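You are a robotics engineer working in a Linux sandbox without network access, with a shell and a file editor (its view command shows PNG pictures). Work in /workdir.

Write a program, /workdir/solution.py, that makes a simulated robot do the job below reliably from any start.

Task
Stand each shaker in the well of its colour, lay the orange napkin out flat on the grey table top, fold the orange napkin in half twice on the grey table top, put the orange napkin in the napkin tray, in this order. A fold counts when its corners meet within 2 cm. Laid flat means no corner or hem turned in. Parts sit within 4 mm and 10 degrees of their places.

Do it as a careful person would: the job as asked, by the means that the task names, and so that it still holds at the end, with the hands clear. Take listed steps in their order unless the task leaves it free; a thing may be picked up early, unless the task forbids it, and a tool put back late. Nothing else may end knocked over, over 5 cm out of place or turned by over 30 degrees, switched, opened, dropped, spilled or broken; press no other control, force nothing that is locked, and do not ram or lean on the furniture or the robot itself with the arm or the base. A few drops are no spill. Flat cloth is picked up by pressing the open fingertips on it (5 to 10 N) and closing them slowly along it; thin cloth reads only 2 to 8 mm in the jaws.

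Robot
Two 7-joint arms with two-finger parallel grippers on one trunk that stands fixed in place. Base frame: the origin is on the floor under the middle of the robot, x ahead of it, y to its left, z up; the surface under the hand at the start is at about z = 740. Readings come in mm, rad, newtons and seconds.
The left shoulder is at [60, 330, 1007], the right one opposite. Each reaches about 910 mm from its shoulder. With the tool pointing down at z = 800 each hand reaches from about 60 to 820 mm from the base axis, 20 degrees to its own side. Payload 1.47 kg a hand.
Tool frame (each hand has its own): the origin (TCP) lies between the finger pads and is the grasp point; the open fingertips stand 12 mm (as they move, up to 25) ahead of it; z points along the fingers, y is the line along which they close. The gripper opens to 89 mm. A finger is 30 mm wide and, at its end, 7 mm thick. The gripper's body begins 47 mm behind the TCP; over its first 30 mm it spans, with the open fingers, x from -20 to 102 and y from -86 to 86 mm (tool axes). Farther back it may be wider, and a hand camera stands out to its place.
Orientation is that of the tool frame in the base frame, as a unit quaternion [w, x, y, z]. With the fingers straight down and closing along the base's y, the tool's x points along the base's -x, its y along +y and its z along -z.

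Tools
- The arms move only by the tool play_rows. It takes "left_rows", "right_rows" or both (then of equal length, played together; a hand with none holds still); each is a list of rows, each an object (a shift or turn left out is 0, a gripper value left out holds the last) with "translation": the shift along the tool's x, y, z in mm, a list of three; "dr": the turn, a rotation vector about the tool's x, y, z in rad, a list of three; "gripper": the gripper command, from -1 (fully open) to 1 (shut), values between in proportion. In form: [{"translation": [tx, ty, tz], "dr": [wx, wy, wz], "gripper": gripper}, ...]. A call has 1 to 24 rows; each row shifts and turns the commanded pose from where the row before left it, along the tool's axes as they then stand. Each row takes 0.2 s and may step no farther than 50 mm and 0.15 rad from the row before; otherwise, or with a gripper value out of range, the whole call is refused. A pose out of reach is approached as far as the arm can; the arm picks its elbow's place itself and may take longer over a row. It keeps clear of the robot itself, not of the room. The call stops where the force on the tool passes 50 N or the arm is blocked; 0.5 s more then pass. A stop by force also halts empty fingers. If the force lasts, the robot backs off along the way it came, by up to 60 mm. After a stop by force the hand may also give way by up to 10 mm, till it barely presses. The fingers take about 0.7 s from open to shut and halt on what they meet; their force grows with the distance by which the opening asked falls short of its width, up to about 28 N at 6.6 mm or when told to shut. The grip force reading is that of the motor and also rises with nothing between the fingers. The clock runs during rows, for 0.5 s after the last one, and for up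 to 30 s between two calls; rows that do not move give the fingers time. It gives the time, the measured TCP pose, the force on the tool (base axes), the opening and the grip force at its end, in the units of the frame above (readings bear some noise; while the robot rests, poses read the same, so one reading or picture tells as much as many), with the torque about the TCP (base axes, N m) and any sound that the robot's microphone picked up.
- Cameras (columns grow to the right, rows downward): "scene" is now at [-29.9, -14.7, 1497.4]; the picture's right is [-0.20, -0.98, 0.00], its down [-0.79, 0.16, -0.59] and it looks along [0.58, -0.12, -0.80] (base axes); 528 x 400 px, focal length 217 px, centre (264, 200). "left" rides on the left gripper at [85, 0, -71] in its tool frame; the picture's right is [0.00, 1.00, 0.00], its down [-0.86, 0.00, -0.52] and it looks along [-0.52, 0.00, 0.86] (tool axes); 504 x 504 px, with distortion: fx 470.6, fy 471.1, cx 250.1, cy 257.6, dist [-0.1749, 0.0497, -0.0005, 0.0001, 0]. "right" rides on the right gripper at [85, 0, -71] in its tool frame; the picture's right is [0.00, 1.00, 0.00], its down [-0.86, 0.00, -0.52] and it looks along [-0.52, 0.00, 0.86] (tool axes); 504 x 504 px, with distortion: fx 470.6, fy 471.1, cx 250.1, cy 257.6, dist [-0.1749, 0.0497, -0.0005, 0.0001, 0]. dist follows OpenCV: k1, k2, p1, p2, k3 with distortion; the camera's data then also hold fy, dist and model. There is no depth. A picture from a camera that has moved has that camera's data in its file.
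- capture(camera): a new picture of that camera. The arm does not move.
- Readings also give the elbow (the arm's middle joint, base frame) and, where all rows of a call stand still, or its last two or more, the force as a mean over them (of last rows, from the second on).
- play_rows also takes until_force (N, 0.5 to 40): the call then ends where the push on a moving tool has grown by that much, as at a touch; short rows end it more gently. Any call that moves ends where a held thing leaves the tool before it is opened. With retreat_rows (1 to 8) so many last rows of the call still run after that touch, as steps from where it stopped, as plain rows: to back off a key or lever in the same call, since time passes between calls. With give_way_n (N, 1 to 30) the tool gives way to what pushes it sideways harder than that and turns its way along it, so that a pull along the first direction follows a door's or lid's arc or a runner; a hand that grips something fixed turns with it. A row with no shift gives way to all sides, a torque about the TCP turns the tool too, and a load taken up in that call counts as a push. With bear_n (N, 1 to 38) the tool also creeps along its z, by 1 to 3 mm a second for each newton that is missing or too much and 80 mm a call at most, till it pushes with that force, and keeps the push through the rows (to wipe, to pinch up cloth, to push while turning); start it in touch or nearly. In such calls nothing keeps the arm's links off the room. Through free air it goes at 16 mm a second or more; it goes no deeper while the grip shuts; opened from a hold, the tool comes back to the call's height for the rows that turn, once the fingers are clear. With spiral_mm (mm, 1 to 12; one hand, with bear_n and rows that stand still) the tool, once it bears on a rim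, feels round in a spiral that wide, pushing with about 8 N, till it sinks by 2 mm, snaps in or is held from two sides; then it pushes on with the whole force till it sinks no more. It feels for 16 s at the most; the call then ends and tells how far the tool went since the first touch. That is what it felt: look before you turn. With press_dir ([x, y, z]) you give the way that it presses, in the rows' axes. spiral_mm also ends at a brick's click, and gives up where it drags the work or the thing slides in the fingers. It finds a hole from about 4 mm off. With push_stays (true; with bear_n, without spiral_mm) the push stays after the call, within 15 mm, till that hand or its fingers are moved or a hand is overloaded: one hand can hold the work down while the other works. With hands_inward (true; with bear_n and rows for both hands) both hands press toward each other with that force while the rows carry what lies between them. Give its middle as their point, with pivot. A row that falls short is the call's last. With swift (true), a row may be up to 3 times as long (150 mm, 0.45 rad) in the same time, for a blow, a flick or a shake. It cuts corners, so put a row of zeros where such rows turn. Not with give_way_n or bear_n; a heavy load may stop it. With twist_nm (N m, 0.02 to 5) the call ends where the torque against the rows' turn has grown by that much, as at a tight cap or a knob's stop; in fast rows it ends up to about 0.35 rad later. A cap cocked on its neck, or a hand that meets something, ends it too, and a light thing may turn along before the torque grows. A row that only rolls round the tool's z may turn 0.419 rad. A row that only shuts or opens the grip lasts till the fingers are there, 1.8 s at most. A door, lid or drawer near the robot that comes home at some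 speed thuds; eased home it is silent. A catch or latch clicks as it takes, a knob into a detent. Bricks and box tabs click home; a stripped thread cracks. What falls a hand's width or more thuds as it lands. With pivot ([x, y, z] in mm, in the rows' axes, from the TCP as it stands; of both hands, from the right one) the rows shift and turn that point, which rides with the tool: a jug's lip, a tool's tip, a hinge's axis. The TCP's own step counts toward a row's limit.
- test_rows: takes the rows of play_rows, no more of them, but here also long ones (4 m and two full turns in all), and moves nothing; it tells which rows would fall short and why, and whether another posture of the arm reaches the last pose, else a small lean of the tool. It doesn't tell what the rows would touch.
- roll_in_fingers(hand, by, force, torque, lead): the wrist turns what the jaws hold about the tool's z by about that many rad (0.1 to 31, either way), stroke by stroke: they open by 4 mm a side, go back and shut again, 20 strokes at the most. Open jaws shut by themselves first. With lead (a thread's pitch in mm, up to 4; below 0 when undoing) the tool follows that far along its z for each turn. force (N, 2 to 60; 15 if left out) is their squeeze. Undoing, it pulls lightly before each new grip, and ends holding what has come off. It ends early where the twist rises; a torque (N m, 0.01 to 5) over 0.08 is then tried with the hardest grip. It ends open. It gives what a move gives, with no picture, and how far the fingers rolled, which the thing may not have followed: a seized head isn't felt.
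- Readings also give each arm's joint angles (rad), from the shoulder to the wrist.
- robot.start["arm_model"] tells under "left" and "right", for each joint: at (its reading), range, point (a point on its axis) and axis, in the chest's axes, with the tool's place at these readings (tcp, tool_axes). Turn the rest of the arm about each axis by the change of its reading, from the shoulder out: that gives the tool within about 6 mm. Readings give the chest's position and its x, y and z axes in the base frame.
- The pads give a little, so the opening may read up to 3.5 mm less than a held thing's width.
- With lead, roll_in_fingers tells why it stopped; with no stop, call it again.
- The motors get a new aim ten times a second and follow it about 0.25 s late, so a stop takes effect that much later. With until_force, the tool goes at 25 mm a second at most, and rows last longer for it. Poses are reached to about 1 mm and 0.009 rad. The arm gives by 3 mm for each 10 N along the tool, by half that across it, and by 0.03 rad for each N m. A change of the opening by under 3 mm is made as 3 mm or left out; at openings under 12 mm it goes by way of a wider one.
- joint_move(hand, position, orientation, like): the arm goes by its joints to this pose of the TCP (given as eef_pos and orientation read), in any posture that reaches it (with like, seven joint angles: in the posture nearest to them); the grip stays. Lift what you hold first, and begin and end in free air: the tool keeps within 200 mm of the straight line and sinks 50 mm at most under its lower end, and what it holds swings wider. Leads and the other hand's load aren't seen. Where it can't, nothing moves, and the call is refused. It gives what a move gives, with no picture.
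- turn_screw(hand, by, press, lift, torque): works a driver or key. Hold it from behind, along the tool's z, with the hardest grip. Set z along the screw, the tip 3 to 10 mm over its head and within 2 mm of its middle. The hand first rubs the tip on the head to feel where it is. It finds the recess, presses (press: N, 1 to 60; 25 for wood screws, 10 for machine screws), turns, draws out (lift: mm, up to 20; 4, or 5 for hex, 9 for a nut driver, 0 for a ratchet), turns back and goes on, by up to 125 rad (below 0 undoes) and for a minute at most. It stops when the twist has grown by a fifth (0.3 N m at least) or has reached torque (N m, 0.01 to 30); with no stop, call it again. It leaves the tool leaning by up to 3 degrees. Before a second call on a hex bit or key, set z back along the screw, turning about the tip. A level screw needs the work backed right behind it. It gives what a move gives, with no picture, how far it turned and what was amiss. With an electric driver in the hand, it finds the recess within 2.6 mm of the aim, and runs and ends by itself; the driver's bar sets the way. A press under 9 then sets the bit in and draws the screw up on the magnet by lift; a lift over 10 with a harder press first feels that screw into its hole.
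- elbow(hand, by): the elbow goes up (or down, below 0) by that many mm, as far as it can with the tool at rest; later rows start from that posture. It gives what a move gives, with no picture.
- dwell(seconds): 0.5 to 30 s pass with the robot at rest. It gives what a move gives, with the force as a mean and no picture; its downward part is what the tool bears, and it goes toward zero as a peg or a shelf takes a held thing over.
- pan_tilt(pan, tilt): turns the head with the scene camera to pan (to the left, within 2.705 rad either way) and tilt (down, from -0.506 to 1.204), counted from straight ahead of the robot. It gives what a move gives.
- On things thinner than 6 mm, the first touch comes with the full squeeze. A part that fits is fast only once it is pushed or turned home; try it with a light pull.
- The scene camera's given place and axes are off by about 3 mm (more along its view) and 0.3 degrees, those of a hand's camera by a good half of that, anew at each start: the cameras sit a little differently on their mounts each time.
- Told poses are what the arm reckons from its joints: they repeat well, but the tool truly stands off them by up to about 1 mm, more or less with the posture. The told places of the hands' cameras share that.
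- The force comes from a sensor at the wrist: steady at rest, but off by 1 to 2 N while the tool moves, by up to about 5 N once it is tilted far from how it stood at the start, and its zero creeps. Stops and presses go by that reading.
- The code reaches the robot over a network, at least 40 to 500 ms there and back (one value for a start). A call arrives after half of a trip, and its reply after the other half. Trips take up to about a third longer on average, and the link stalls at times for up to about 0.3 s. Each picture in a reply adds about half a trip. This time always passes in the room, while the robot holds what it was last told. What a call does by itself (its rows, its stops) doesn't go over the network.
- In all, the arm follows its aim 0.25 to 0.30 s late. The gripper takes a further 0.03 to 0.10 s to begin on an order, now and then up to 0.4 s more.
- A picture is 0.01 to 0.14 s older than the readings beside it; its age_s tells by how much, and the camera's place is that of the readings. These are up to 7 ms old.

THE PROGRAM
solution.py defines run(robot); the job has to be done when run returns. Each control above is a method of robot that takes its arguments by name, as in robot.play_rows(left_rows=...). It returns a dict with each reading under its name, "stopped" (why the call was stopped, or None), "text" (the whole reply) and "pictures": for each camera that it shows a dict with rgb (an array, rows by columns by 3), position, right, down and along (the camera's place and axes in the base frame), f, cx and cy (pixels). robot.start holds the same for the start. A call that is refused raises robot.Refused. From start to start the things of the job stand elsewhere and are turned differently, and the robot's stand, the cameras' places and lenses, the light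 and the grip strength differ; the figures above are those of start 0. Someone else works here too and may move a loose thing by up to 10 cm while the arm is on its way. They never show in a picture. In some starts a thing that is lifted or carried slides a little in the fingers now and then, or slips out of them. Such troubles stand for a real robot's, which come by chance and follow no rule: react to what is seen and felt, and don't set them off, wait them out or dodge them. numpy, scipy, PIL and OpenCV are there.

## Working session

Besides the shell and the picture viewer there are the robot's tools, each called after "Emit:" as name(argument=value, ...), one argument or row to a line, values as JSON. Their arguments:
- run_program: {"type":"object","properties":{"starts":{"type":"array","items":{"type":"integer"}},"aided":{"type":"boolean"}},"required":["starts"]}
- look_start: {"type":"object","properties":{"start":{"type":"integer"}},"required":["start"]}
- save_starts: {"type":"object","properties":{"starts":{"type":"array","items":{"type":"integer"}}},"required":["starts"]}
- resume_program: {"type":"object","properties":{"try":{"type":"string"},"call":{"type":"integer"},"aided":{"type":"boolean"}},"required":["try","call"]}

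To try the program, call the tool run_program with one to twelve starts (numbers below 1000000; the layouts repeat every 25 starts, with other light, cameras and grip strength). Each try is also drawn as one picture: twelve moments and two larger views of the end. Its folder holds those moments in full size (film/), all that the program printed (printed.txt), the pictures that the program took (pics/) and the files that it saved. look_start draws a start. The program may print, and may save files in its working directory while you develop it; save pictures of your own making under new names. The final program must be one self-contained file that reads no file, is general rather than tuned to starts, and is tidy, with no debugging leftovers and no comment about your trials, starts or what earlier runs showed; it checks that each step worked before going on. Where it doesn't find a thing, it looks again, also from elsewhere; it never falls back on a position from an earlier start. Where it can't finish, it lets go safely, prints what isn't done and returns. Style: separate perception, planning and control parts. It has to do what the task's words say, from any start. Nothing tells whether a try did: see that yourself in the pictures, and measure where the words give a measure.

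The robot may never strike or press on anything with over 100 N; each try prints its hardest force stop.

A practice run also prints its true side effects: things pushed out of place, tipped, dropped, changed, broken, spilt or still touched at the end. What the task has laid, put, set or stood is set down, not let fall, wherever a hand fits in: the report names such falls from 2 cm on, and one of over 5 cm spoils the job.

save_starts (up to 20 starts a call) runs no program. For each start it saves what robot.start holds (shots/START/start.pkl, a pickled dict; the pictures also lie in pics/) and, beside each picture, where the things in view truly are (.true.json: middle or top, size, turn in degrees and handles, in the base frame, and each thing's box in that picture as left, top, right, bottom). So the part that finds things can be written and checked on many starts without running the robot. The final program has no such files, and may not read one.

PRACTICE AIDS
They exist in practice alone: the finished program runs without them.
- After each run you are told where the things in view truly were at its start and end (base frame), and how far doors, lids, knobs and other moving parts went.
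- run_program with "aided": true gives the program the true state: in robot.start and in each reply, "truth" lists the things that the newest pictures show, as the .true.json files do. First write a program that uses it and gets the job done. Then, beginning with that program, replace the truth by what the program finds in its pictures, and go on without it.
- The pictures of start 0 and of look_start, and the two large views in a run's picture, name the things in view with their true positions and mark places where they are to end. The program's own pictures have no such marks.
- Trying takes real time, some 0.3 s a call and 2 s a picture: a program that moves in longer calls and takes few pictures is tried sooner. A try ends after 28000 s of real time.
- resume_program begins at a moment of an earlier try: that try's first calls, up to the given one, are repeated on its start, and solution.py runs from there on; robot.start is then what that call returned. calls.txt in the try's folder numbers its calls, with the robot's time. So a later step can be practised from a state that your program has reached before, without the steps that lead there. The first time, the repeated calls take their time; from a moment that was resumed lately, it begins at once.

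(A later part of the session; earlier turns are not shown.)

```bash
cd /workdir; cat src/e_clothplan.py; cat src/f_control.py
```

```text
# ---- napkin ------------------------------------------------------------------------------------------

CORNER_PINCHES = ((3.0, 40.0), (10.0, 48.0), (12.0, 56.0))  # the outer finger's distance from the tip, and the opening
FOLD_INSET = 17.0                   # a pinch on the first fold's line lies this far from the hem
FOLD_GAPS = (44.0, 46.0)
FOLD_GAINS = (10.0, 14.0)           # so much the upper half gains on the lower as a fold is laid down
FOLD_HANG = 122.0                   # the length by which the halves hang under the fingertips
CREASE_PINCH = (5.0, 30.0)          # the outer finger's distance beyond the crease, and the opening
TRAY_STANDOFF = 55.0                # the hand lays the last fold down this far before the tray
TRAY_WAY = ((185, 50), (125, 50), (60, 35), (5, 16), (0, 12))   # (distance before the end, fingertips' height)


def laying_way(length, drag):
    """The fingertips' way, as (distance before the end, height), that lays hanging cloth down with its hem trailing.

    The hem meets the table at a shallow angle and is dragged on, so that it cannot tuck under.
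    """
    run = np.array([0.0, 0.33, 0.6, 0.79, 0.93, 1.0]) * length + np.array([0.0, 0.65, 0.85, 0.93, 1.0, 1.0]) * drag
    heights = np.array([1.0, 0.87, 0.65, 0.43, 0.2, 0.0]) * length
    return [(run[-1] + 38.0, length + 15.0), *zip(run[-1] - run, heights)]


@dataclass
class Stroke:
    """Pressed on the cloth, the fingers' middle slides from start to end while their opening changes."""
    start: np.ndarray
    end: np.ndarray
    yaw: float
    gaps: tuple


def pinch_at(point, yaw, gap, outward=(0.0, 0.0)):
    """A pinch about this point; given an outward direction, the inner finger stays and the outer comes to it."""
    return Stroke(point, point - gap / 2 * np.asarray(outward), yaw, (gap, 0.0))


def reaching_pose(hand, xy, height, frame):
    """A fingertip pose, leaned toward the shoulder as far as the arm's reach asks for."""
    for lean in np.arange(0.0, 0.7, 0.04):
        pose = fingertip_pose(xy, height, leaned(frame, SHOULDERS[hand][:2] - xy, lean))
        if reach_margin(hand, *pose) > 18.0:
            break
    return pose


def pinch_cost(world, hand, point, yaw):
    position, frame = fingertip_pose(point, 0.0, tool_frame(yaw))
    if abs(wrap(yaw - outward_yaw(hand, point))) > 2.6:
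        return math.inf
    return pose_cost(world, hand, position, frame, 44.0, (), 100.0)


def best_pinch(world, point, direction):
    """The hand and the yaw for a pinch here that closes along this direction: (cost, hand, yaw)."""
    yaws = {hand: closing_yaw(direction, outward_yaw(hand, point)) for hand in HANDS}
    return min((pinch_cost(world, hand, point, yaw) - SIDES[hand] * point[1] / 200.0, hand, yaw)
               for hand, yaw in yaws.items())


def room_for(world, centres, yaw, low, high):
    """How far a rectangle (from low to high in its own axes) lies inside the bare table, for each centre."""
    patch = Grid(low, high, (high[1] - low[1]) / 14).xy.reshape(-1, 2)
    offsets = patch @ np.array([heading(yaw), left_of(heading(yaw))])
    return SURVEY_GRID.read(world.bare, np.asarray(centres)[..., None, :] + offsets).min(-1)


def plan_work_area(world):
    """The bare place within easy reach of both hands on which the napkin is spread."""
    centres = Grid((330, -300), (600, 300), 8.0).xy.reshape(-1, 2)
    half = NAPKIN_SIDE / 2
    options = []
    for yaw in np.radians(np.arange(-30, 31, 10)):
        room = room_for(world, centres, yaw, (-half, -half), (half + 45, half))
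        costs = np.linalg.norm(centres - (380, 0), axis=1) / 12 + 20 * abs(yaw) - np.minimum(room, 36.0)
        options.append((costs.min(), room[costs.argmin()], yaw, centres[costs.argmin()]))
    _, room, yaw, centre = min(options, key=lambda option: option[0])
    if room < -15.0:
        raise Trouble("there is no room on the table to spread the napkin")
    return Slab(centre, float(yaw), (NAPKIN_SIDE, NAPKIN_SIDE), TABLE_Z)


def corner_point(corner, size):
    inset, gap = CORNER_PINCHES[size]
    return corner.tip - (inset + gap / 2) * corner.outward


@dataclass
class Spread:
    """How the hands hang the napkin from two corners; the first hand in corners grips first."""
    corners: dict
    yaws: dict              # of each hand as it pinches
    laid_yaws: dict         # and as it lays the cloth down
    lead: float             # +1: the held hem ends as the far one; -1: as the near one


def laid_outward(area, hand, lead):
    """The direction in which a hand's corner points once the napkin lies in the work area."""
    return unit(area.point(lead, SIDES[hand]) - area.centre)


def aside_pose(point, frame, other):
    """The pose in which a hand that has pinched here leaves room for a pinch at the other point."""
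    away, span = unit(point - other), norm(point - other)
    lean = np.interp(span, (150.0, 260.0), (0.55, 0.0))
    return fingertip_pose(point + np.clip(118.0 - span, 0.0, 25.0) * away, 10.0, leaned(frame, away, lean))


def hands_apart(points, yaws):
    """The room between the first hand, shut and moved aside, and the second, open and upright."""
    first, second = points
    poses = ((aside_pose(points[first], tool_frame(yaws[first]), points[second]), 0.0),
             (fingertip_pose(points[second], 0.0, tool_frame(yaws[second])), 44.0))
    clouds = [position + gripper_points(gap) @ frame.T for (position, frame), gap in poses]
    return float(KDTree(clouds[0]).query(clouds[1])[0].min())


def spread_options(world, corners, lead):
    """The ways in which these hands can take these corners, each with its cost."""
    area = world.work_area
    points = {hand: corner_point(corner, 0) for hand, corner in corners.items()}
    points = dict(sorted(points.items(), key=lambda item: -norm(item[1] - SHOULDERS[item[0]][:2])))
    turn = wrap(area.yaw + math.pi / 2 - azimuth(points["left"] - points["right"]))
    if abs(turn) > 1.95:
        return
    twists = {hand: wrap(azimuth(laid_outward(area, hand, lead)) - azimuth(corners[hand].outward) - turn) for hand in HANDS}
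    for flips in product((0.0, math.pi), repeat=2):
        laid = {hand: closing_yaw(laid_outward(area, hand, lead), flip) for hand, flip in zip(HANDS, flips)}
        yaws = {hand: laid[hand] - turn - twists[hand] for hand in HANDS}
        cost = 1.0 * turn ** 2 + 0.6 * lead + 0.5 * sum(twist ** 2 for twist in twists.values())
        for hand in HANDS:
            swings = (wrap(laid[hand] - outward_yaw(hand, area.centre)), wrap(yaws[hand] - outward_yaw(hand, points[hand])))
            cost += 0.15 * pinch_cost(world, hand, points[hand], yaws[hand]) + 0.15 * wrap(laid[hand]) ** 2
            if abs(swings[0]) > 2.6 or abs(swings[0] - turn - twists[hand] - swings[1]) > math.pi:
                cost = math.inf
        if cost < math.inf:
            room = hands_apart(points, yaws)
            if room > 12.0:
                yield cost + 20.0 / room, Spread({hand: corners[hand] for hand in points}, yaws, laid, lead)


def plan_spread(world, napkin):
    """The best two neighbouring corners to hang the napkin from, or None."""
    corners = [corner for corner in napkin.corners if corner.quality > 0.3]
    best_cost, best = 12.0, None
    for first, second in permutations(corners, 2):
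        along = [(corner.along - first.along) % len(napkin.outline) / NAPKIN_SIDE for corner in corners]
        hem = (second.along - first.along) % len(napkin.outline) / NAPKIN_SIDE
        if not 110.0 < norm(second.tip - first.tip) < NAPKIN_SIDE + 12 or hem > 1.25:
            continue
        doubt = 10.0 * max(0.0, hem - 1.05) + sum(3.0 * c.quality ** 4 for c, at in zip(corners, along) if 0 < at < hem)
        doubt += sum(3.0 * (1 - c.quality) + max(0.0, 45.0 - c.bared) / 12.0 for c in (first, second))
        if napkin.area > 0.7 * NAPKIN_SIDE ** 2:
            doubt += napkin.waviness(first, second) / 3.0 + max(0.0, 0.98 - hem) * 20.0
        for lead, taken in ((-1.0, {"left": first, "right": second}), (1.0, {"left": second, "right": first})):
            for cost, spread in spread_options(world, taken, lead):
                if cost + doubt < best_cost:
                    best_cost, best = cost + doubt, spread
    return best


@dataclass
class Fold:
    """The hands pinch the line of a fold, lift it and lay it down ahead of the two trailing halves."""
    pinches: dict
    lead: np.ndarray        # the side of the line on which the lower half lies, before it is lifted
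    end: np.ndarray         # where the line's middle is laid down
    turn: float             # by which it turns on the way
    lean: float             # of the tools along their way, at its end


def plan_first_fold(world, quad):
    """Both hands take the ends of the line across the flat napkin, and lay it down away from the robot."""
    area = world.work_area
    quad = quad.facing(-heading(area.yaw))
    a, b, c, d = quad.corners
    ends = {"left": ((a + d) / 2, unit(d - a)), "right": ((b + c) / 2, unit(c - b))}
    across = unit(ends["left"][0] - ends["right"][0])
    pinches = {hand: pinch_at(end - SIDES[hand] * FOLD_INSET * across - FOLD_GAINS[0] / 2 * hem,
                              azimuth(SIDES[hand] * across), FOLD_GAPS[0]) for hand, (end, hem) in ends.items()}
    if any(pinch_cost(world, hand, pinch.start, pinch.yaw) == math.inf for hand, pinch in pinches.items()):
        raise Trouble("the napkin lies where both hands cannot fold it")
    lead = -left_of(across)
    return Fold(pinches, lead, area.point(55.0), wrap(area.yaw - azimuth(lead)), 0.6)


def tray_entries(world):
    """The directions from which the folded napkin can be slid into the tray, the best one first."""
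    def cost(yaw):
        crease = world.tray.centre - (TRAY_SIZE[0] / 2 + TRAY_STANDOFF) * heading(yaw)
        room = room_for(world, crease, yaw, (-NAPKIN_SIDE / 2, -NAPKIN_SIDE / 4), (0.0, NAPKIN_SIDE / 4))
        return 10 * abs(yaw) - min(float(room), 25.0)

    return sorted((wrap(world.tray.yaw + k * math.pi / 2) for k in range(4)), key=cost)


def plan_second_fold(world, quad):
    """One hand takes the middle of the folded strip, and lays it down with the new crease toward the tray."""
    entry = tray_entries(world)[0]
    end = world.tray.centre - (TRAY_SIZE[0] / 2 + TRAY_STANDOFF) * heading(entry)
    along = unit(quad.sides[np.argmax(quad.lengths)] - quad.sides[np.argmax(quad.lengths) - 2])
    options = []
    for lead, hand, flip in product((along, -along), HANDS, (0.0, math.pi)):
        point = quad.centre - FOLD_GAINS[1] / 2 * lead
        yaw = closing_yaw(lead, outward_yaw(hand, point) + flip)
        turn = wrap(entry - azimuth(lead))
        swing = wrap(yaw - outward_yaw(hand, point)) + turn + outward_yaw(hand, point) - outward_yaw(hand, end)
        reach = reach_margin(hand, *fingertip_pose(end, 0.0, leaned(tool_frame(yaw + turn), heading(entry), 0.45)))
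        cost = pinch_cost(world, hand, point, yaw) + 0.5 * swing ** 2 + 0.2 * turn ** 2 - SIDES[hand] * end[1] / 200.0
        if cost < math.inf and abs(swing) < 2.6 and reach > 10.0:
            options.append((cost, Fold({hand: pinch_at(point, yaw, FOLD_GAPS[1])}, lead, end, turn, 0.45)))
    if not options:
        raise Trouble("no hand can make the second fold")
    return min(options, key=lambda option: option[0])[1]


# ======================================================================================================
# Control
# ======================================================================================================

EASY_POSTURE = [0.0, 0.0, 0.0, 1.8, 0.0, 1.3, 0.0]      # elbow up, wrist in the middle of its range
REST = {"left": camera_pose((400, 400, 1230)), "right": camera_pose((400, -400, 1230))}
TRAVEL_Z = TABLE_Z + 130.0                              # above this the fingers pass over everything


@dataclass
class Step:
    """A waypoint of one hand; what is None stays as it is. It takes at least so many rows."""
    position: np.ndarray = None
    frame: np.ndarray = None
    gap: float = None
    rows: int = 1


class Arms:
    """The robot's hands and cameras, moved in terms of base-frame poses."""

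    def __init__(self, robot):
        self.robot = robot
        self.readings = dict(robot.start)
        self.tints = {}

    def _take(self, reply):
        self.readings.update(reply)
        return reply

    def pose(self, hand):
        w, x, y, z = self.readings[hand + "_orientation"]
        return np.array(self.readings[hand + "_eef_pos"], float), Rotation.from_quat([x, y, z, w]).as_matrix()

    def position(self, hand):
        return self.pose(hand)[0]

    def gap(self, hand):
        return self.readings[hand + "_finger_gap"]

    def force(self, hand):
        return np.array(self.readings[hand + "_contact_force"], float)

    def look(self, camera):
        """A new picture, with the camera's colour cast taken out."""
        data = self._take(self.robot.capture(camera=camera))["pictures"][camera]
        picture = Picture(data, self.pose(camera), self.gap(camera)) if camera in HANDS else Picture(data)
        if camera not in self.tints:
            self.tints[camera] = picture.table_tint().astype(np.float32)
        picture.rgb /= self.tints[camera]
        return picture

    def _rows(self, ways, pace):
        """Rows for each hand's list of steps; the hands reach their n-th steps together."""
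        poses = {hand: self.pose(hand) for hand in ways}
        rows = {hand: [] for hand in ways}
        for steps in zip_longest(*ways.values(), fillvalue=Step()):
            legs, count = {}, 1
            for hand, step in zip(ways, steps):
                position, frame = poses[hand]
                shift = np.zeros(3) if step.position is None else step.position - position
                turn = np.zeros(3) if step.frame is None else turn_vector(frame.T @ step.frame)
                legs[hand] = (frame, shift, turn, step.gap)
                poses[hand] = (position + shift, frame @ turn_matrix(turn))
                count = max(count, step.rows, math.ceil(norm(shift) / pace), math.ceil(norm(turn) / 0.14))
            for hand, (frame, shift, turn, gap) in legs.items():
                for k in range(count):
                    row = {"translation": ((frame @ turn_matrix(turn * k / count)).T @ shift / count).tolist(),
                           "dr": (turn / count).tolist()}
                    if gap is not None:
                        row["gripper"] = float(np.clip(1 - 2 * gap / FULL_GAP, -1, 1))
                    rows[hand].append(row)
        return rows

    def move(self, ways, pace=48.0, **options):
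        """Play {hand: [Step, ...]} at up to pace mm a row. Returns why it was stopped, or None."""
        rows = self._rows(ways, pace)
        for first in range(0, len(next(iter(rows.values()))), 24):
            batch = {hand + "_rows": rows[hand][first:first + 24] for hand in rows}
            stopped = self._take(self.robot.play_rows(**batch, **options))["stopped"]
            if stopped:
                return stopped
        return None

    def is_at(self, hand, position, frame, within=5.0):
        now, axes = self.pose(hand)
        return norm(now - position) < within and norm(turn_vector(axes.T @ frame)) < 0.06

    def swing(self, hand, position, frame):
        """Go by the joints into an easy posture; for free air only."""
        x, y, z, w = Rotation.from_matrix(frame).as_quat()
        try:
            self._take(self.robot.joint_move(hand=hand, position=[float(v) for v in position],
                                             orientation=[float(v) for v in (w, x, y, z)], like=EASY_POSTURE))
        except self.robot.Refused as refusal:
            raise Trouble(f"the {hand} arm cannot get there: {refusal}") from refusal

    def travel(self, goals, gap=None):
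        """Take empty hands to {hand: (position, frame)}, passing over the things on the table."""
        ways = {}
        for hand, (position, frame) in goals.items():
            now = self.position(hand)
            ways[hand] = [Step(at_height(now, max(now[2], TRAVEL_Z))),
                          Step(at_height(position, max(position[2], TRAVEL_Z)), frame, gap), Step(position)]
        self.move(ways)
        for hand, (position, frame) in goals.items():
            if not self.is_at(hand, position, frame):
                now = self.position(hand)
                self.move({hand: [Step(at_height(now, max(now[2], TRAVEL_Z + 60)))]})
                self.swing(hand, at_height(position, max(position[2], TRAVEL_Z + 60)), frame)
                self.move({hand: [Step(position, frame, gap)]})
                if not self.is_at(hand, position, frame):
                    raise Trouble(f"the {hand} hand fell short of {np.round(position)}")

    def rest(self, *hands):
        away = {hand: REST[hand] for hand in hands or HANDS if not self.is_at(hand, *REST[hand])}
        if away:
            self.travel(away, FULL_GAP)

    def settle(self, hand, position, frame):
        """Come to rest at a pose, as exactly as the arm allows."""
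        for _ in range(3):
            self.move({hand: [Step(position, frame), Step(rows=2)]}, pace=25.0)
            if norm(self.position(hand) - position) < 0.35:
                break

    def feel_down(self, hand, z, force):
        """Go down to this height, or till the hand meets something. Returns whether it did."""
        return bool(self.move({hand: [Step(at_height(self.position(hand), z))]}, pace=4.0, until_force=force))

    def set_gap(self, gap, *hands):
        self.move({hand: [Step(gap=gap)] for hand in hands})

    def down_in_tool(self, hand):
        return (self.pose(hand)[1].T @ -UP).tolist()

    def fingertips(self, hand):
        position, frame = self.pose(hand)
        return position + tip_length(self.gap(hand)) * frame[:, 2]

    def yaw(self, hand):
        return azimuth(self.pose(hand)[1][:, 0])

    def make_way(self, hand, xy):
        """Rest this hand well to its side of a place where the other is going to work."""
        position, frame = REST[hand]
        goal = np.array([position[0], SIDES[hand] * max(abs(position[1]), SIDES[hand] * xy[1] + 280.0), position[2]])
        if not self.is_at(hand, goal, frame):
            self.travel({hand: (goal, frame)}, FULL_GAP)

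    def hover(self, strokes):
        """Bring the fingers over their strokes, where their cameras see the cloth below."""
        self.travel({hand: (at_height(stroke.start, TRAVEL_Z), tool_frame(stroke.yaw)) for hand, stroke in strokes.items()},
                    max(stroke.gaps[0] for stroke in strokes.values()))

    def touch_down(self, strokes, floor=0.0):
        """Lower the fingertips onto the cloth where their strokes start."""
        poses = {hand: fingertip_pose(stroke.start, floor + 11.0, tool_frame(stroke.yaw)) for hand, stroke in strokes.items()}
        self.move({hand: [Step(position + 16 * UP, frame, strokes[hand].gaps[0]), Step(position, rows=2)]
                   for hand, (position, frame) in poses.items()})
        for hand, pose in poses.items():
            if not self.is_at(hand, *pose):
                raise Trouble(f"the {hand} hand does not get down to the cloth")
            self.feel_down(hand, TABLE_Z + 10.0, 3.0)

    def rub(self, strokes, force):
        """Run the strokes slowly, with the fingertips pressed down by this force."""
        count = math.ceil(max(max(abs(s.gaps[1] - s.gaps[0]), norm(s.end - s.start)) for s in strokes.values()) / 6.5)
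        ways = {}
        for hand, stroke in strokes.items():
            # A row that only works the grip would last till the fingers stand still, hence the slight rise.
            shift = at_height(stroke.end - stroke.start, 0.02 * count)
            ways[hand] = [Step(rows=4), *(Step(self.position(hand) + share * shift, gap=np.interp(share, (0, 1), stroke.gaps))
                                          for share in np.linspace(0, 1, count + 1)[1:]), Step(rows=4)]
        self.move(ways, bear_n=force)

    def holds(self, hand, width):
        return abs(self.gap(hand) - width) < 5.0

    def is_gripping(self, hand):
        return self.gap(hand) > 20.0 and self.readings[hand + "_grasp_force"] > 8.0

    def holds_cloth(self, hand, least=0.3):
        return least < self.gap(hand) < 16.0

    def carry_cloth(self, waypoints, pace):
        """Take the cloth through a list of {hand: (position, frame)}; the hands must arrive with it."""
        stopped = self.move({hand: [Step(*waypoint[hand]) for waypoint in waypoints] for hand in waypoints[0]}, pace)
        for hand, pose in waypoints[-1].items():
            if not self.holds_cloth(hand):
                raise Trouble(f"the napkin has slipped from the {hand} hand")
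        for hand, pose in waypoints[-1].items():
            if not self.is_at(hand, *pose, within=14.0):
                raise Trouble(f"the {hand} hand has fallen short with the napkin: {stopped}")

    def lift(self, height, *hands):
        self.move({hand: [Step(self.position(hand) + height * UP)] for hand in hands}, pace=15.0)
```

```bash
cd /workdir; cat src/g_shakers.py; cat src/h_cloth.py
```

```text
# ======================================================================================================
# The job's steps
# ======================================================================================================

SURVEYS = (     # places of the hands' cameras; each further set is used only while something is missing
    ({"left": (410, 110, 1270), "right": (410, -310, 1270)}, {"left": (720, 110, 1270), "right": (700, -320, 1270)}),
    ({"left": (540, 320, 1290), "right": (540, -60, 1290)}, {"left": (700, 380, 1270), "right": (690, -90, 1270)}),
)


def other_hand(hand):
    return HANDS[1 - HANDS.index(hand)]


def interpret(world, above, slanted):
    """Renew what is known from pictures of the whole table. Returns the names of what they do not show."""
    world.table = world.table or find_table(above)
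    found = {"stand": find_stand(above), "tray": find_tray(above, world.table), "napkin": find_napkin(above)}
    missing = [name for name, thing in found.items() if thing is None]
    for name in found.keys() - missing:
        setattr(world, name, found[name])
    if world.stand is None:
        return missing
    world.standing = name_shakers(above + [slanted], standing_caps(above, world.table, world.stand), world.standing)
    lying = {colour: find_lying(above, colour, world.table, world.stand) for colour in COLOURS if colour not in world.standing}
    world.lying = {colour: shaker for colour, shaker in lying.items() if shaker}
    world.bare = bare_table(above, world.table, [slab for slab in (world.stand, world.tray) if slab])
    return missing + [f"{colour} shaker" for colour, shaker in lying.items() if not shaker]


def survey(arms, world):
    """Look over the whole table, from more places if anything is not seen."""
    arms.rest()
    slanted, above = arms.look("scene"), []
    for stations in SURVEYS:
        for station in stations:
            arms.travel({hand: camera_pose(place) for hand, place in station.items()}, FULL_GAP)
            above += [arms.look(hand) for hand in station]
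        missing = interpret(world, above, slanted)
        if not missing:
            return
    raise Trouble("not in view: " + ", ".join(missing))


# ---- shakers -----------------------------------------------------------------------------------------

def grip_rigid(arms, hand, position, frame, width, name):
    """From above this pose, lower the open fingers round a thing and shut them on it."""
    arms.move({hand: [Step(position + 42 * UP, frame)]})
    if arms.feel_down(hand, position[2], 4.0):
        raise Trouble(f"the fingers met something on their way round the {name}")
    arms.move({hand: [Step(gap=width + 4), Step(gap=0.0), Step()]})
    if not arms.holds(hand, width):
        raise Trouble(f"the {name} is not in the fingers")


def set_down(arms, hand, z):
    """Lower the held shaker till it rests, at about this height of the TCP, and leave it."""
    arms.move({hand: [Step(at_height(arms.position(hand), min(arms.position(hand)[2], z + 22.0)))]}, pace=25.0)
    arms.feel_down(hand, z - 12.0, 4.0)
    arms.set_gap(arms.gap(hand) + 12.0, hand)
    arms.lift(50.0, hand)


def grasp_shaker(arms, world, colour, plan):
    """Take a standing shaker after a close look at it."""
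    hand, cap, frame = plan.hand, world.standing.pop(colour), tool_frame(plan.pick_yaw, plan.tilt)
    arms.rest(other_hand(hand))
    arms.travel({hand: (cap + (LOOK_RISE - GRASP_DEPTH) * UP, frame)}, PICK_GAP)
    caps = find_caps(arms.look(hand), Grid.around(cap, 24, 0.5), cap[2])
    if not caps:
        raise Trouble(f"the {colour} shaker is not where it stood")
    grip_rigid(arms, hand, at_height(caps[0][1], cap[2] - GRASP_DEPTH), frame, 2 * SHAKER_RADIUS, f"{colour} shaker")


def held_cap(arms, hand, picture, colour):
    cap = measure_cap(picture, arms.position(hand) + GRASP_DEPTH * UP, 12)
    if cap is None or not arms.holds(hand, 2 * SHAKER_RADIUS):
        raise Trouble(f"the {colour} shaker has left the fingers")
    return cap


def seat_shaker(arms, world, colour, hand, height_error):
    """From the place before its well, look at the well and at the held shaker and put the one in the other."""
    picture = arms.look(hand)
    picture.place[2] -= height_error
    position, frame = arms.pose(hand)
    foot_to_tcp = position - held_cap(arms, hand, picture, colour) + SHAKER_HEIGHT * UP
    well = measure_ring(picture, well_of(world.stand, colour), colour)
    if well is None:
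        raise Trouble(f"the {colour} well is not where it was")
    arms.move({hand: [Step(at_height(well + foot_to_tcp[:2], position[2]))]}, pace=25.0)
    arms.settle(hand, at_height(well, STAND_TOP + 5) + foot_to_tcp, frame)
    floor = WELL_FLOOR + foot_to_tcp[2]
    arms.feel_down(hand, floor - 6, 4.0)
    for search in ({}, {"spiral_mm": 4.0}):
        if arms.position(hand)[2] > floor + 8:
            arms.move({hand: [Step(rows=8)]}, bear_n=8.0, press_dir=arms.down_in_tool(hand), **search)
    if arms.position(hand)[2] > floor + 8:
        raise Trouble(f"the {colour} shaker does not enter its well")
    arms.set_gap(RELEASE_GAP, hand)
    arms.lift(40.0, hand)
    world.standing[colour] = at_height(well, WELL_FLOOR + SHAKER_HEIGHT)


def bring_home(arms, world, colour, plan):
    """Carry a standing shaker to its well; if it cannot be seated, it is put back."""
    hand, cap = plan.hand, world.standing[colour]
    grasp_shaker(arms, world, colour, plan)
    start = arms.position(hand)
    way = [Step(*pose) for pose in plan_carry(world, colour, start, plan)[:-1]]
    height_error = held_cap(arms, hand, arms.look(hand), colour)[2] - cap[2]
    try:
        arms.move({hand: way + [Step()]}, pace=30.0)
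        seat_shaker(arms, world, colour, hand, height_error)
    except Trouble:
        if arms.holds(hand, 2 * SHAKER_RADIUS):
            arms.move({hand: [Step(at_height(arms.position(hand), way[-1].position[2]))] + way[::-1]}, pace=30.0)
            set_down(arms, hand, start[2])
        raise


def put_aside(arms, world, colour, plan):
    """Stand a shaker on a free spot of the table."""
    grasp_shaker(arms, world, colour, plan)
    way = plan_carry(world, colour, arms.position(plan.hand), plan)
    if arms.move({plan.hand: [Step(*pose) for pose in way]}, pace=30.0):
        raise Trouble(f"the {colour} shaker has not got to the free spot")
    set_down(arms, plan.hand, plan.target[2] - GRASP_DEPTH)


def carry_lying(arms, colour, carry):
    grip_rigid(arms, carry.hand, *carry.poses[0], carry.width, f"{colour} shaker")
    if arms.move({carry.hand: [Step(*pose) for pose in carry.poses[1:-1]]}, pace=30.0):
        raise Trouble(f"the {colour} shaker has not got to the free spot")
    set_down(arms, carry.hand, carry.poses[-1][0][2])


def hover_over(arms, carry):
    position, frame = carry.poses[0]
    arms.rest(other_hand(carry.hand))
    arms.travel({carry.hand: (position + LOOK_RISE * UP, frame)}, min(carry.width + 24.0, WIDE_GAP))


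def stand_up(arms, world, colour):
    """Find the cap of a lying shaker and turn it upright; one that lies badly is first laid down in the open."""
    for shaker in cap_ends(world.lying[colour]):
        if carry := plan_stand_up(world, colour, shaker):
            hover_over(arms, carry)
            face = lying_cap(arms.look(carry.hand), shaker)
            if face is not None:
                shift = at_height(face - shaker.point(SHAKER_HEIGHT / 2), 0.0)
                carry.poses[:2] = [(position + shift, frame) for position, frame in carry.poses[:2]]
                return carry_lying(arms, colour, carry)
    carry = plan_relay(world, colour)
    if carry is None:
        raise Trouble(f"the {colour} shaker lies where no hand can take it")
    hover_over(arms, carry)
    return carry_lying(arms, colour, carry)


def slide_stand(arms, world, shift, turn):
    """Take the stand by its near end and slide it over the table."""
    grip = plan_stand_grip(world, shift, turn)
    if grip is None:
        raise Trouble("the stand cannot be slid")
    hand, start, end = grip
    arms.rest(other_hand(hand))
    arms.travel({hand: (start[0] + LOOK_RISE * UP, start[1])}, WIDE_GAP)
    grip_rigid(arms, hand, *start, STAND_SIZE[1], "stand")
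    stopped = arms.move({hand: [Step(*end, rows=16)]}, pace=6.0, until_force=20.0)
    arms.set_gap(WIDE_GAP, hand)
    arms.lift(70.0, hand)
    if stopped:
        raise Trouble("the stand has met something")


def seat_standing_shakers(arms, world):
    """Seat the shakers, those of the far wells first; one that cannot go straight to its well is set aside."""
    while todo := [colour for colour in COLOURS if not world.is_home(colour)]:
        todo.sort(key=lambda c: -min(norm(well_of(world.stand, c) - shoulder[:2]) for shoulder in SHOULDERS.values()))
        astray = [colour for colour in todo if world.stand.distance(world.standing[colour]) < 0]
        plans = ((c, plan_transfer(world, c, seated_cap(world.stand, c))) for c in ([] if astray else todo))
        if chosen := next(((colour, plan) for colour, plan in plans if plan), None):
            bring_home(arms, world, *chosen)
            continue
        plans = ((colour, plan_aside(world, colour)) for colour in astray or todo)
        if chosen := next(((colour, plan) for colour, plan in plans if plan), None):
            return put_aside(arms, world, *chosen)
        raise Trouble("no hand can take the shakers that are left")
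    return None


def shaker_round(arms, world):
    """Look, and do what is due next for the shakers. Returns whether they are all home."""
    survey(arms, world)
    todo = [colour for colour in COLOURS if not world.is_home(colour)]
    if world.lying:
        stand_up(arms, world, next(iter(world.lying)))
    elif not all(well_in_reach(world.stand, colour) for colour in todo):
        shift = plan_stand_shift(world)
        if shift is None:
            raise Trouble("the far wells cannot be brought within reach")
        slide_stand(arms, world, *shift)
        world.stand_shifts.append(shift)
    elif todo:
        seat_standing_shakers(arms, world)
    elif world.stand_shifts:
        shift, turn = world.stand_shifts.pop()
        slide_stand(arms, world, -shift, -turn)
    else:
        return True
    return False


def free_hands(arms):
    """Set down whatever rigid thing a hand still holds, and draw the hands up."""
    for hand in HANDS:
        if arms.position(hand)[2] < TRAVEL_Z + 30.0:
            if arms.is_gripping(hand):
                arms.feel_down(hand, TABLE_Z + 24.0, 4.0)
            arms.set_gap(max(arms.gap(hand) + 12.0, RELEASE_GAP), hand)
            arms.lift(50.0, hand)


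def stand_shakers(arms, world):
    for _ in range(16):
        try:
            if shaker_round(arms, world):
                return
        except Trouble as trouble:
            print(f"Trying again: {trouble}")
            free_hands(arms)
    raise Trouble("the shakers do not all get into their wells")




# ---- napkin ------------------------------------------------------------------------------------------

def view_napkin(arms, world, height=500.0, yaw=0.0):
    """A top view of the whole napkin; where it isn't in view, it is looked for again."""
    for attempt in range(4):
        hand = "left" if world.napkin[1] > 0 else "right"
        goals = {other_hand(hand): REST[other_hand(hand)],
                 hand: camera_pose(at_height(world.napkin - 0.1 * height * heading(yaw), TABLE_Z + height), yaw)}
        arms.travel(goals, FULL_GAP)
        try:
            napkin = Napkin(arms.look(hand), Grid.around(world.napkin, 290, 1.0))
        except Trouble:
            survey(arms, world)
            continue
        world.napkin = napkin.outline.min(0) / 2 + napkin.outline.max(0) / 2
        if not napkin.cut_off:
            return napkin
        height = min(height + 60.0, 560.0)
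    raise Trouble("the napkin is not wholly in view")


def measure_napkin(arms, world):
    """A top view of the napkin, and its quad free of the camera's error."""
    yaws = (-0.9, 0.9)
    centre, views = world.napkin, []
    for yaw in yaws:
        world.napkin = centre
        views.append(view_napkin(arms, world, yaw=yaw))
    if norm(views[0].centre - views[1].centre) > 9.0:
        raise Trouble("the napkin has been moved")
    return views[1], without_camera_error([view.quad for view in views], yaws)


def is_flat(napkin):
    return (napkin.quad.lengths.min() > 0.96 * NAPKIN_SIDE and napkin.corner_gaps().max() < 6.0
            and napkin.raggedness() < 8.0)


def take_corner(arms, napkin, hand, corner, yaw):
    """Pinch a corner after a close look at it. Returns the pinch's size from CORNER_PINCHES."""
    lies_open = napkin.area > 0.7 * NAPKIN_SIDE ** 2
    for size in range(int(lies_open), len(CORNER_PINCHES)):
        gap = CORNER_PINCHES[size][1]
        arms.hover({hand: pinch_at(corner_point(corner, size), yaw, gap)})
        close = Napkin(arms.look(hand), Grid.around(corner.tip, 90, 0.7))
        seen = [c for c in close.corners if norm(c.tip - corner.tip) < 35 and c.outward @ corner.outward > 0.75]
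        corner = max(seen, key=lambda c: c.quality - norm(c.tip - corner.tip) / 100, default=corner)
        if np.linalg.norm(close.outline - corner.tip, axis=1).min() > 10.0:
            raise Trouble("the napkin's corner is not where it lay")
        pinch = pinch_at(corner_point(corner, size), closing_yaw(corner.outward, yaw), gap, corner.outward * lies_open)
        arms.touch_down({hand: pinch})
        arms.rub({hand: pinch}, 8.0)
        if arms.holds_cloth(hand, 1.3):
            return CORNER_PINCHES[size]
        arms.rub({hand: Stroke(pinch.end, pinch.start, pinch.yaw, (0.0, gap))}, 4.0)
    raise Trouble(f"the {hand} hand gets no hold on the napkin's corner")


def hem_poses(middle, yaw, span, height, yaws):
    """Both hands' poses at the ends of a held hem that lies square to this yaw."""
    return {hand: reaching_pose(hand, middle + SIDES[hand] * span / 2 * left_of(heading(yaw)), height, tool_frame(yaws[hand]))
            for hand in HANDS}


def pull_taut(arms, middle, yaw, span, yaws):
    """Part the hands by steps till the hem between them is taut. Returns the span at which it is just straight."""
    def tension():
        arms.move({hand: [Step(*pose), Step(rows=3)] for hand, pose in hem_poses(middle, yaw, span, 330.0, yaws).items()})
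        return (arms.force("right") - arms.force("left"))[:2] @ left_of(heading(yaw)) / 2

    slack = tension()
    while span < NAPKIN_SIDE - 10 and all(map(arms.holds_cloth, HANDS)):
        span += 8.0
        pull = tension() - slack
        if pull > 1.2:
            return span - 2.0 - 1.5 * pull
    return span


def hang_and_lay(arms, world, napkin, plan):
    """Take two corners, let the napkin hang from them and draw it down onto the work area."""
    area = world.work_area
    first, second = plan.corners
    arms.make_way(second, plan.corners[first].tip)
    grips = [take_corner(arms, napkin, first, plan.corners[first], plan.yaws[first])]
    point, upright = arms.fingertips(first)[:2], arms.pose(first)[1]
    arms.carry_cloth([{first: fingertip_pose(point, 6.0, upright)},
                      {first: aside_pose(point, upright, corner_point(plan.corners[second], 0))}], 25.0)
    grips.append(take_corner(arms, napkin, second, plan.corners[second], plan.yaws[second]))
    tips = {hand: arms.fingertips(hand)[:2] for hand in HANDS}
    away, aside = unit(tips[first] - tips[second]), arms.pose(first)[1]

    span = NAPKIN_SIDE - np.sum(grips) / math.sqrt(2) - 4.0
    apart = np.clip(span - norm(tips[first] - tips[second]), 0.0, 40.0)
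    start, start_yaw = (tips[first] + tips[second]) / 2, azimuth(tips["left"] - tips["right"]) - math.pi / 2
    hang = area.point(-plan.lead * 40.0)
    way = [{first: fingertip_pose(tips[first] + 0.75 * apart * away, 40.0, aside),
            second: fingertip_pose(tips[second] - 0.25 * apart * away, 40.0, arms.pose(second)[1])}]
    for share, height in ((0.33, 170.0), (0.66, 280.0), (1.0, 330.0)):
        yaws = {hand: plan.yaws[hand] + share * (plan.laid_yaws[hand] - plan.yaws[hand]) for hand in HANDS}
        way.append(hem_poses(start + share * (hang - start), start_yaw + share * wrap(area.yaw - start_yaw), span, height, yaws))
    arms.carry_cloth(way, 30.0)
    span = pull_taut(arms, hang, area.yaw, span, plan.laid_yaws)

    length = 0.5 * span + 115.0
    way = [hem_poses(area.point(plan.lead * (length - 122.0 - before)), area.yaw, span, max(height, 4.0), plan.laid_yaws)
           for before, height in laying_way(length, 65.0)]
    arms.carry_cloth(way[:1], 25.0)
    arms.carry_cloth(way[1:], 20.0)
    for hand in HANDS:
        arms.feel_down(hand, TABLE_Z + 15.0, 3.0)
    gap = max(gap for _, gap in grips) + 8.0
    arms.rub({hand: Stroke(np.zeros(2), (gap / 2 + 2.0) * laid_outward(area, hand, plan.lead), plan.laid_yaws[hand], (0.0, gap))
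              for hand in HANDS}, 6.0)
    arms.lift(30.0, *HANDS)
    world.napkin = area.centre


def smooth_corner(arms, world, quad, k):
    """Hold the cloth down with one finger and stroke a blunt corner outward with the other."""
    outward = quad.diagonal(k)
    start = quad.corners[k] - 32.0 * outward
    cost, hand, yaw = best_pinch(world, start, outward)
    if cost == math.inf:
        raise Trouble("a corner of the napkin is out of reach")
    stroke = {hand: Stroke(start, start + 14.0 * outward, yaw, (16.0, 42.0))}
    arms.make_way(other_hand(hand), start)
    arms.hover(stroke)
    arms.touch_down(stroke)
    arms.rub(stroke, 6.0)
    arms.lift(25.0, hand)


def trail_out(arms, world, hand):
    """Lay the napkin that hangs from one hand across the work area, so that it trails behind the hand."""
    area = world.work_area
    ahead = unit(area.point(-0.6, SIDES[hand]) - area.centre)
    frame = tool_frame(closing_yaw(ahead, arms.yaw(hand)))
    way = [reaching_pose(hand, area.centre + (160.0 - before) * ahead, max(height, 5.0), frame)
           for before, height in laying_way(330.0, 20.0)]
    arms.move({hand: [Step(*reaching_pose(hand, arms.fingertips(hand)[:2], 330.0, arms.pose(hand)[1]))]}, pace=30.0)
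    arms.move({hand: [Step(*pose) for pose in way]}, pace=24.0)
    world.napkin = area.centre


def draw_out(arms, world, napkin, attempt):
    raise Trouble("no plan")


def let_go(arms, world):
    """Lay down whatever the hands still hold, and open them."""
    empty = [hand for hand in HANDS if not arms.holds_cloth(hand)]
    holding = [hand for hand in HANDS if hand not in empty]
    if empty:
        arms.set_gap(48.0, *empty)
        arms.lift(40.0, *empty)
    if len(holding) == 1 and arms.fingertips(holding[0])[2] > TABLE_Z + 35.0:
        arms.make_way(empty[0], world.work_area.point(0.0, SIDES[empty[0]] * 150.0))
        trail_out(arms, world, holding[0])
    if holding:
        arms.move({hand: [Step(arms.position(hand) - max(arms.fingertips(hand)[2] - TABLE_Z - 10.0, 0.0) * UP)] for hand in holding}, pace=20.0)
        arms.set_gap(48.0, *holding)
        arms.lift(40.0, *holding)


def spread_napkin(arms, world):
    smoothed = 0
    for attempt in range(5):
        try:
            napkin = view_napkin(arms, world)
            if is_flat(napkin):
                return
            gaps = napkin.corner_gaps()
            if napkin.quad.lengths.min() > 0.94 * NAPKIN_SIDE and 6.0 <= gaps.max() < 22.0 and smoothed < 2:
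                smoothed += 1
                for k in np.flatnonzero(gaps > 5.0):
                    smooth_corner(arms, world, napkin.quad, k)
            elif plan := plan_spread(world, napkin):
                smoothed = 0
                hang_and_lay(arms, world, napkin, plan)
            else:
                draw_out(arms, world, napkin, attempt)
        except Trouble as trouble:
            print(f"Trying again: {trouble}")
            let_go(arms, world)
    raise Trouble("the napkin does not come to lie flat")


def make_fold(arms, world, napkin, fold):
    hands = list(fold.pinches)
    middle = np.mean([pinch.start for pinch in fold.pinches.values()], axis=0)
    if len(hands) == 1:
        arms.make_way(other_hand(hands[0]), middle)
    arms.hover(fold.pinches)
    if not napkin.is_unmoved(arms.look(hands[0])):
        raise Trouble("the napkin has been moved")
    arms.touch_down(fold.pinches)
    arms.rub(fold.pinches, 8.0)
    if not all(map(arms.holds_cloth, hands)):
        arms.rub({hand: Stroke(p.start, p.start, p.yaw, p.gaps[::-1]) for hand, p in fold.pinches.items()}, 4.0)
        raise Trouble("the fingers get no hold on the line of the fold")

    ahead = heading(azimuth(fold.lead) + fold.turn)

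    def poses(point, height, turn, lean=0.0):
        spin = turn_matrix(turn * UP)[:2, :2]
        return {hand: reaching_pose(hand, point + spin @ (pinch.start - middle), height, leaned(tool_frame(pinch.yaw + turn), ahead, lean))
                for hand, pinch in fold.pinches.items()}

    way = [poses(fold.end - before * ahead, max(height, 8.0), fold.turn, fold.lean * np.interp(height, (0, 25, 55), (1, 0.67, 0)))
           for before, height in laying_way(FOLD_HANG, 50.0)]
    arms.carry_cloth([poses(middle, FOLD_HANG + 15.0, 0.0), way[0]], 20.0)
    arms.carry_cloth(way[1:], 16.0)
    leaving = [poses(fold.end + beyond * ahead, height, fold.turn, fold.lean) for beyond, height in ((28.0, 22.0), (36.0, 60.0))]
    arms.move({hand: [Step(gap=18.0), Step(rows=2), *(Step(*waypoint[hand]) for waypoint in leaving)] for hand in hands}, pace=10.0)
    world.napkin = fold.end - 50.0 * ahead


def put_in_tray(arms, world, napkin):
    """Pinch the crease that faces the tray and slide the folded napkin over the rim."""
    entry = tray_entries(world)[0]
    ahead = heading(entry)
    quad = napkin.quad.facing(ahead)
    outward = -left_of(unit(quad.sides[0]))
    beyond, gap = CREASE_PINCH
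    start = quad.corners[:2].mean(0) + (beyond - gap / 2) * outward
    cost, hand, yaw = best_pinch(world, start, outward)
    pinch = {hand: pinch_at(start, yaw, gap, outward)}
    arms.make_way(other_hand(hand), start)
    arms.hover(pinch)
    if not napkin.is_unmoved(arms.look(hand)):
        raise Trouble("the napkin has been moved")
    arms.touch_down(pinch)
    arms.rub(pinch, 8.0)
    frame = tool_frame(closing_yaw(ahead, yaw))
    end = world.tray.centre + 55.0 * ahead
    way = [{hand: fingertip_pose(pinch[hand].end, 10.0, tool_frame(yaw))}]
    way += [{hand: reaching_pose(hand, end - before * ahead, height, frame)} for before, height in TRAY_WAY]
    arms.carry_cloth(way, 16.0)
    arms.move({hand: [Step(gap=20.0), Step(gap=36.0), Step(rows=2)]})
    arms.lift(60.0, hand)
    world.napkin = world.tray.centre


def do_napkin(arms, world):
    world.work_area = plan_work_area(world)
    spread_napkin(arms, world)
    napkin, quad = measure_napkin(arms, world)
    make_fold(arms, world, napkin, plan_first_fold(world, quad))
    napkin, quad = measure_napkin(arms, world)
    make_fold(arms, world, napkin, plan_second_fold(world, quad))
    put_in_tray(arms, world, view_napkin(arms, world, 380.0))
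    view_napkin(arms, world, 380.0)
```

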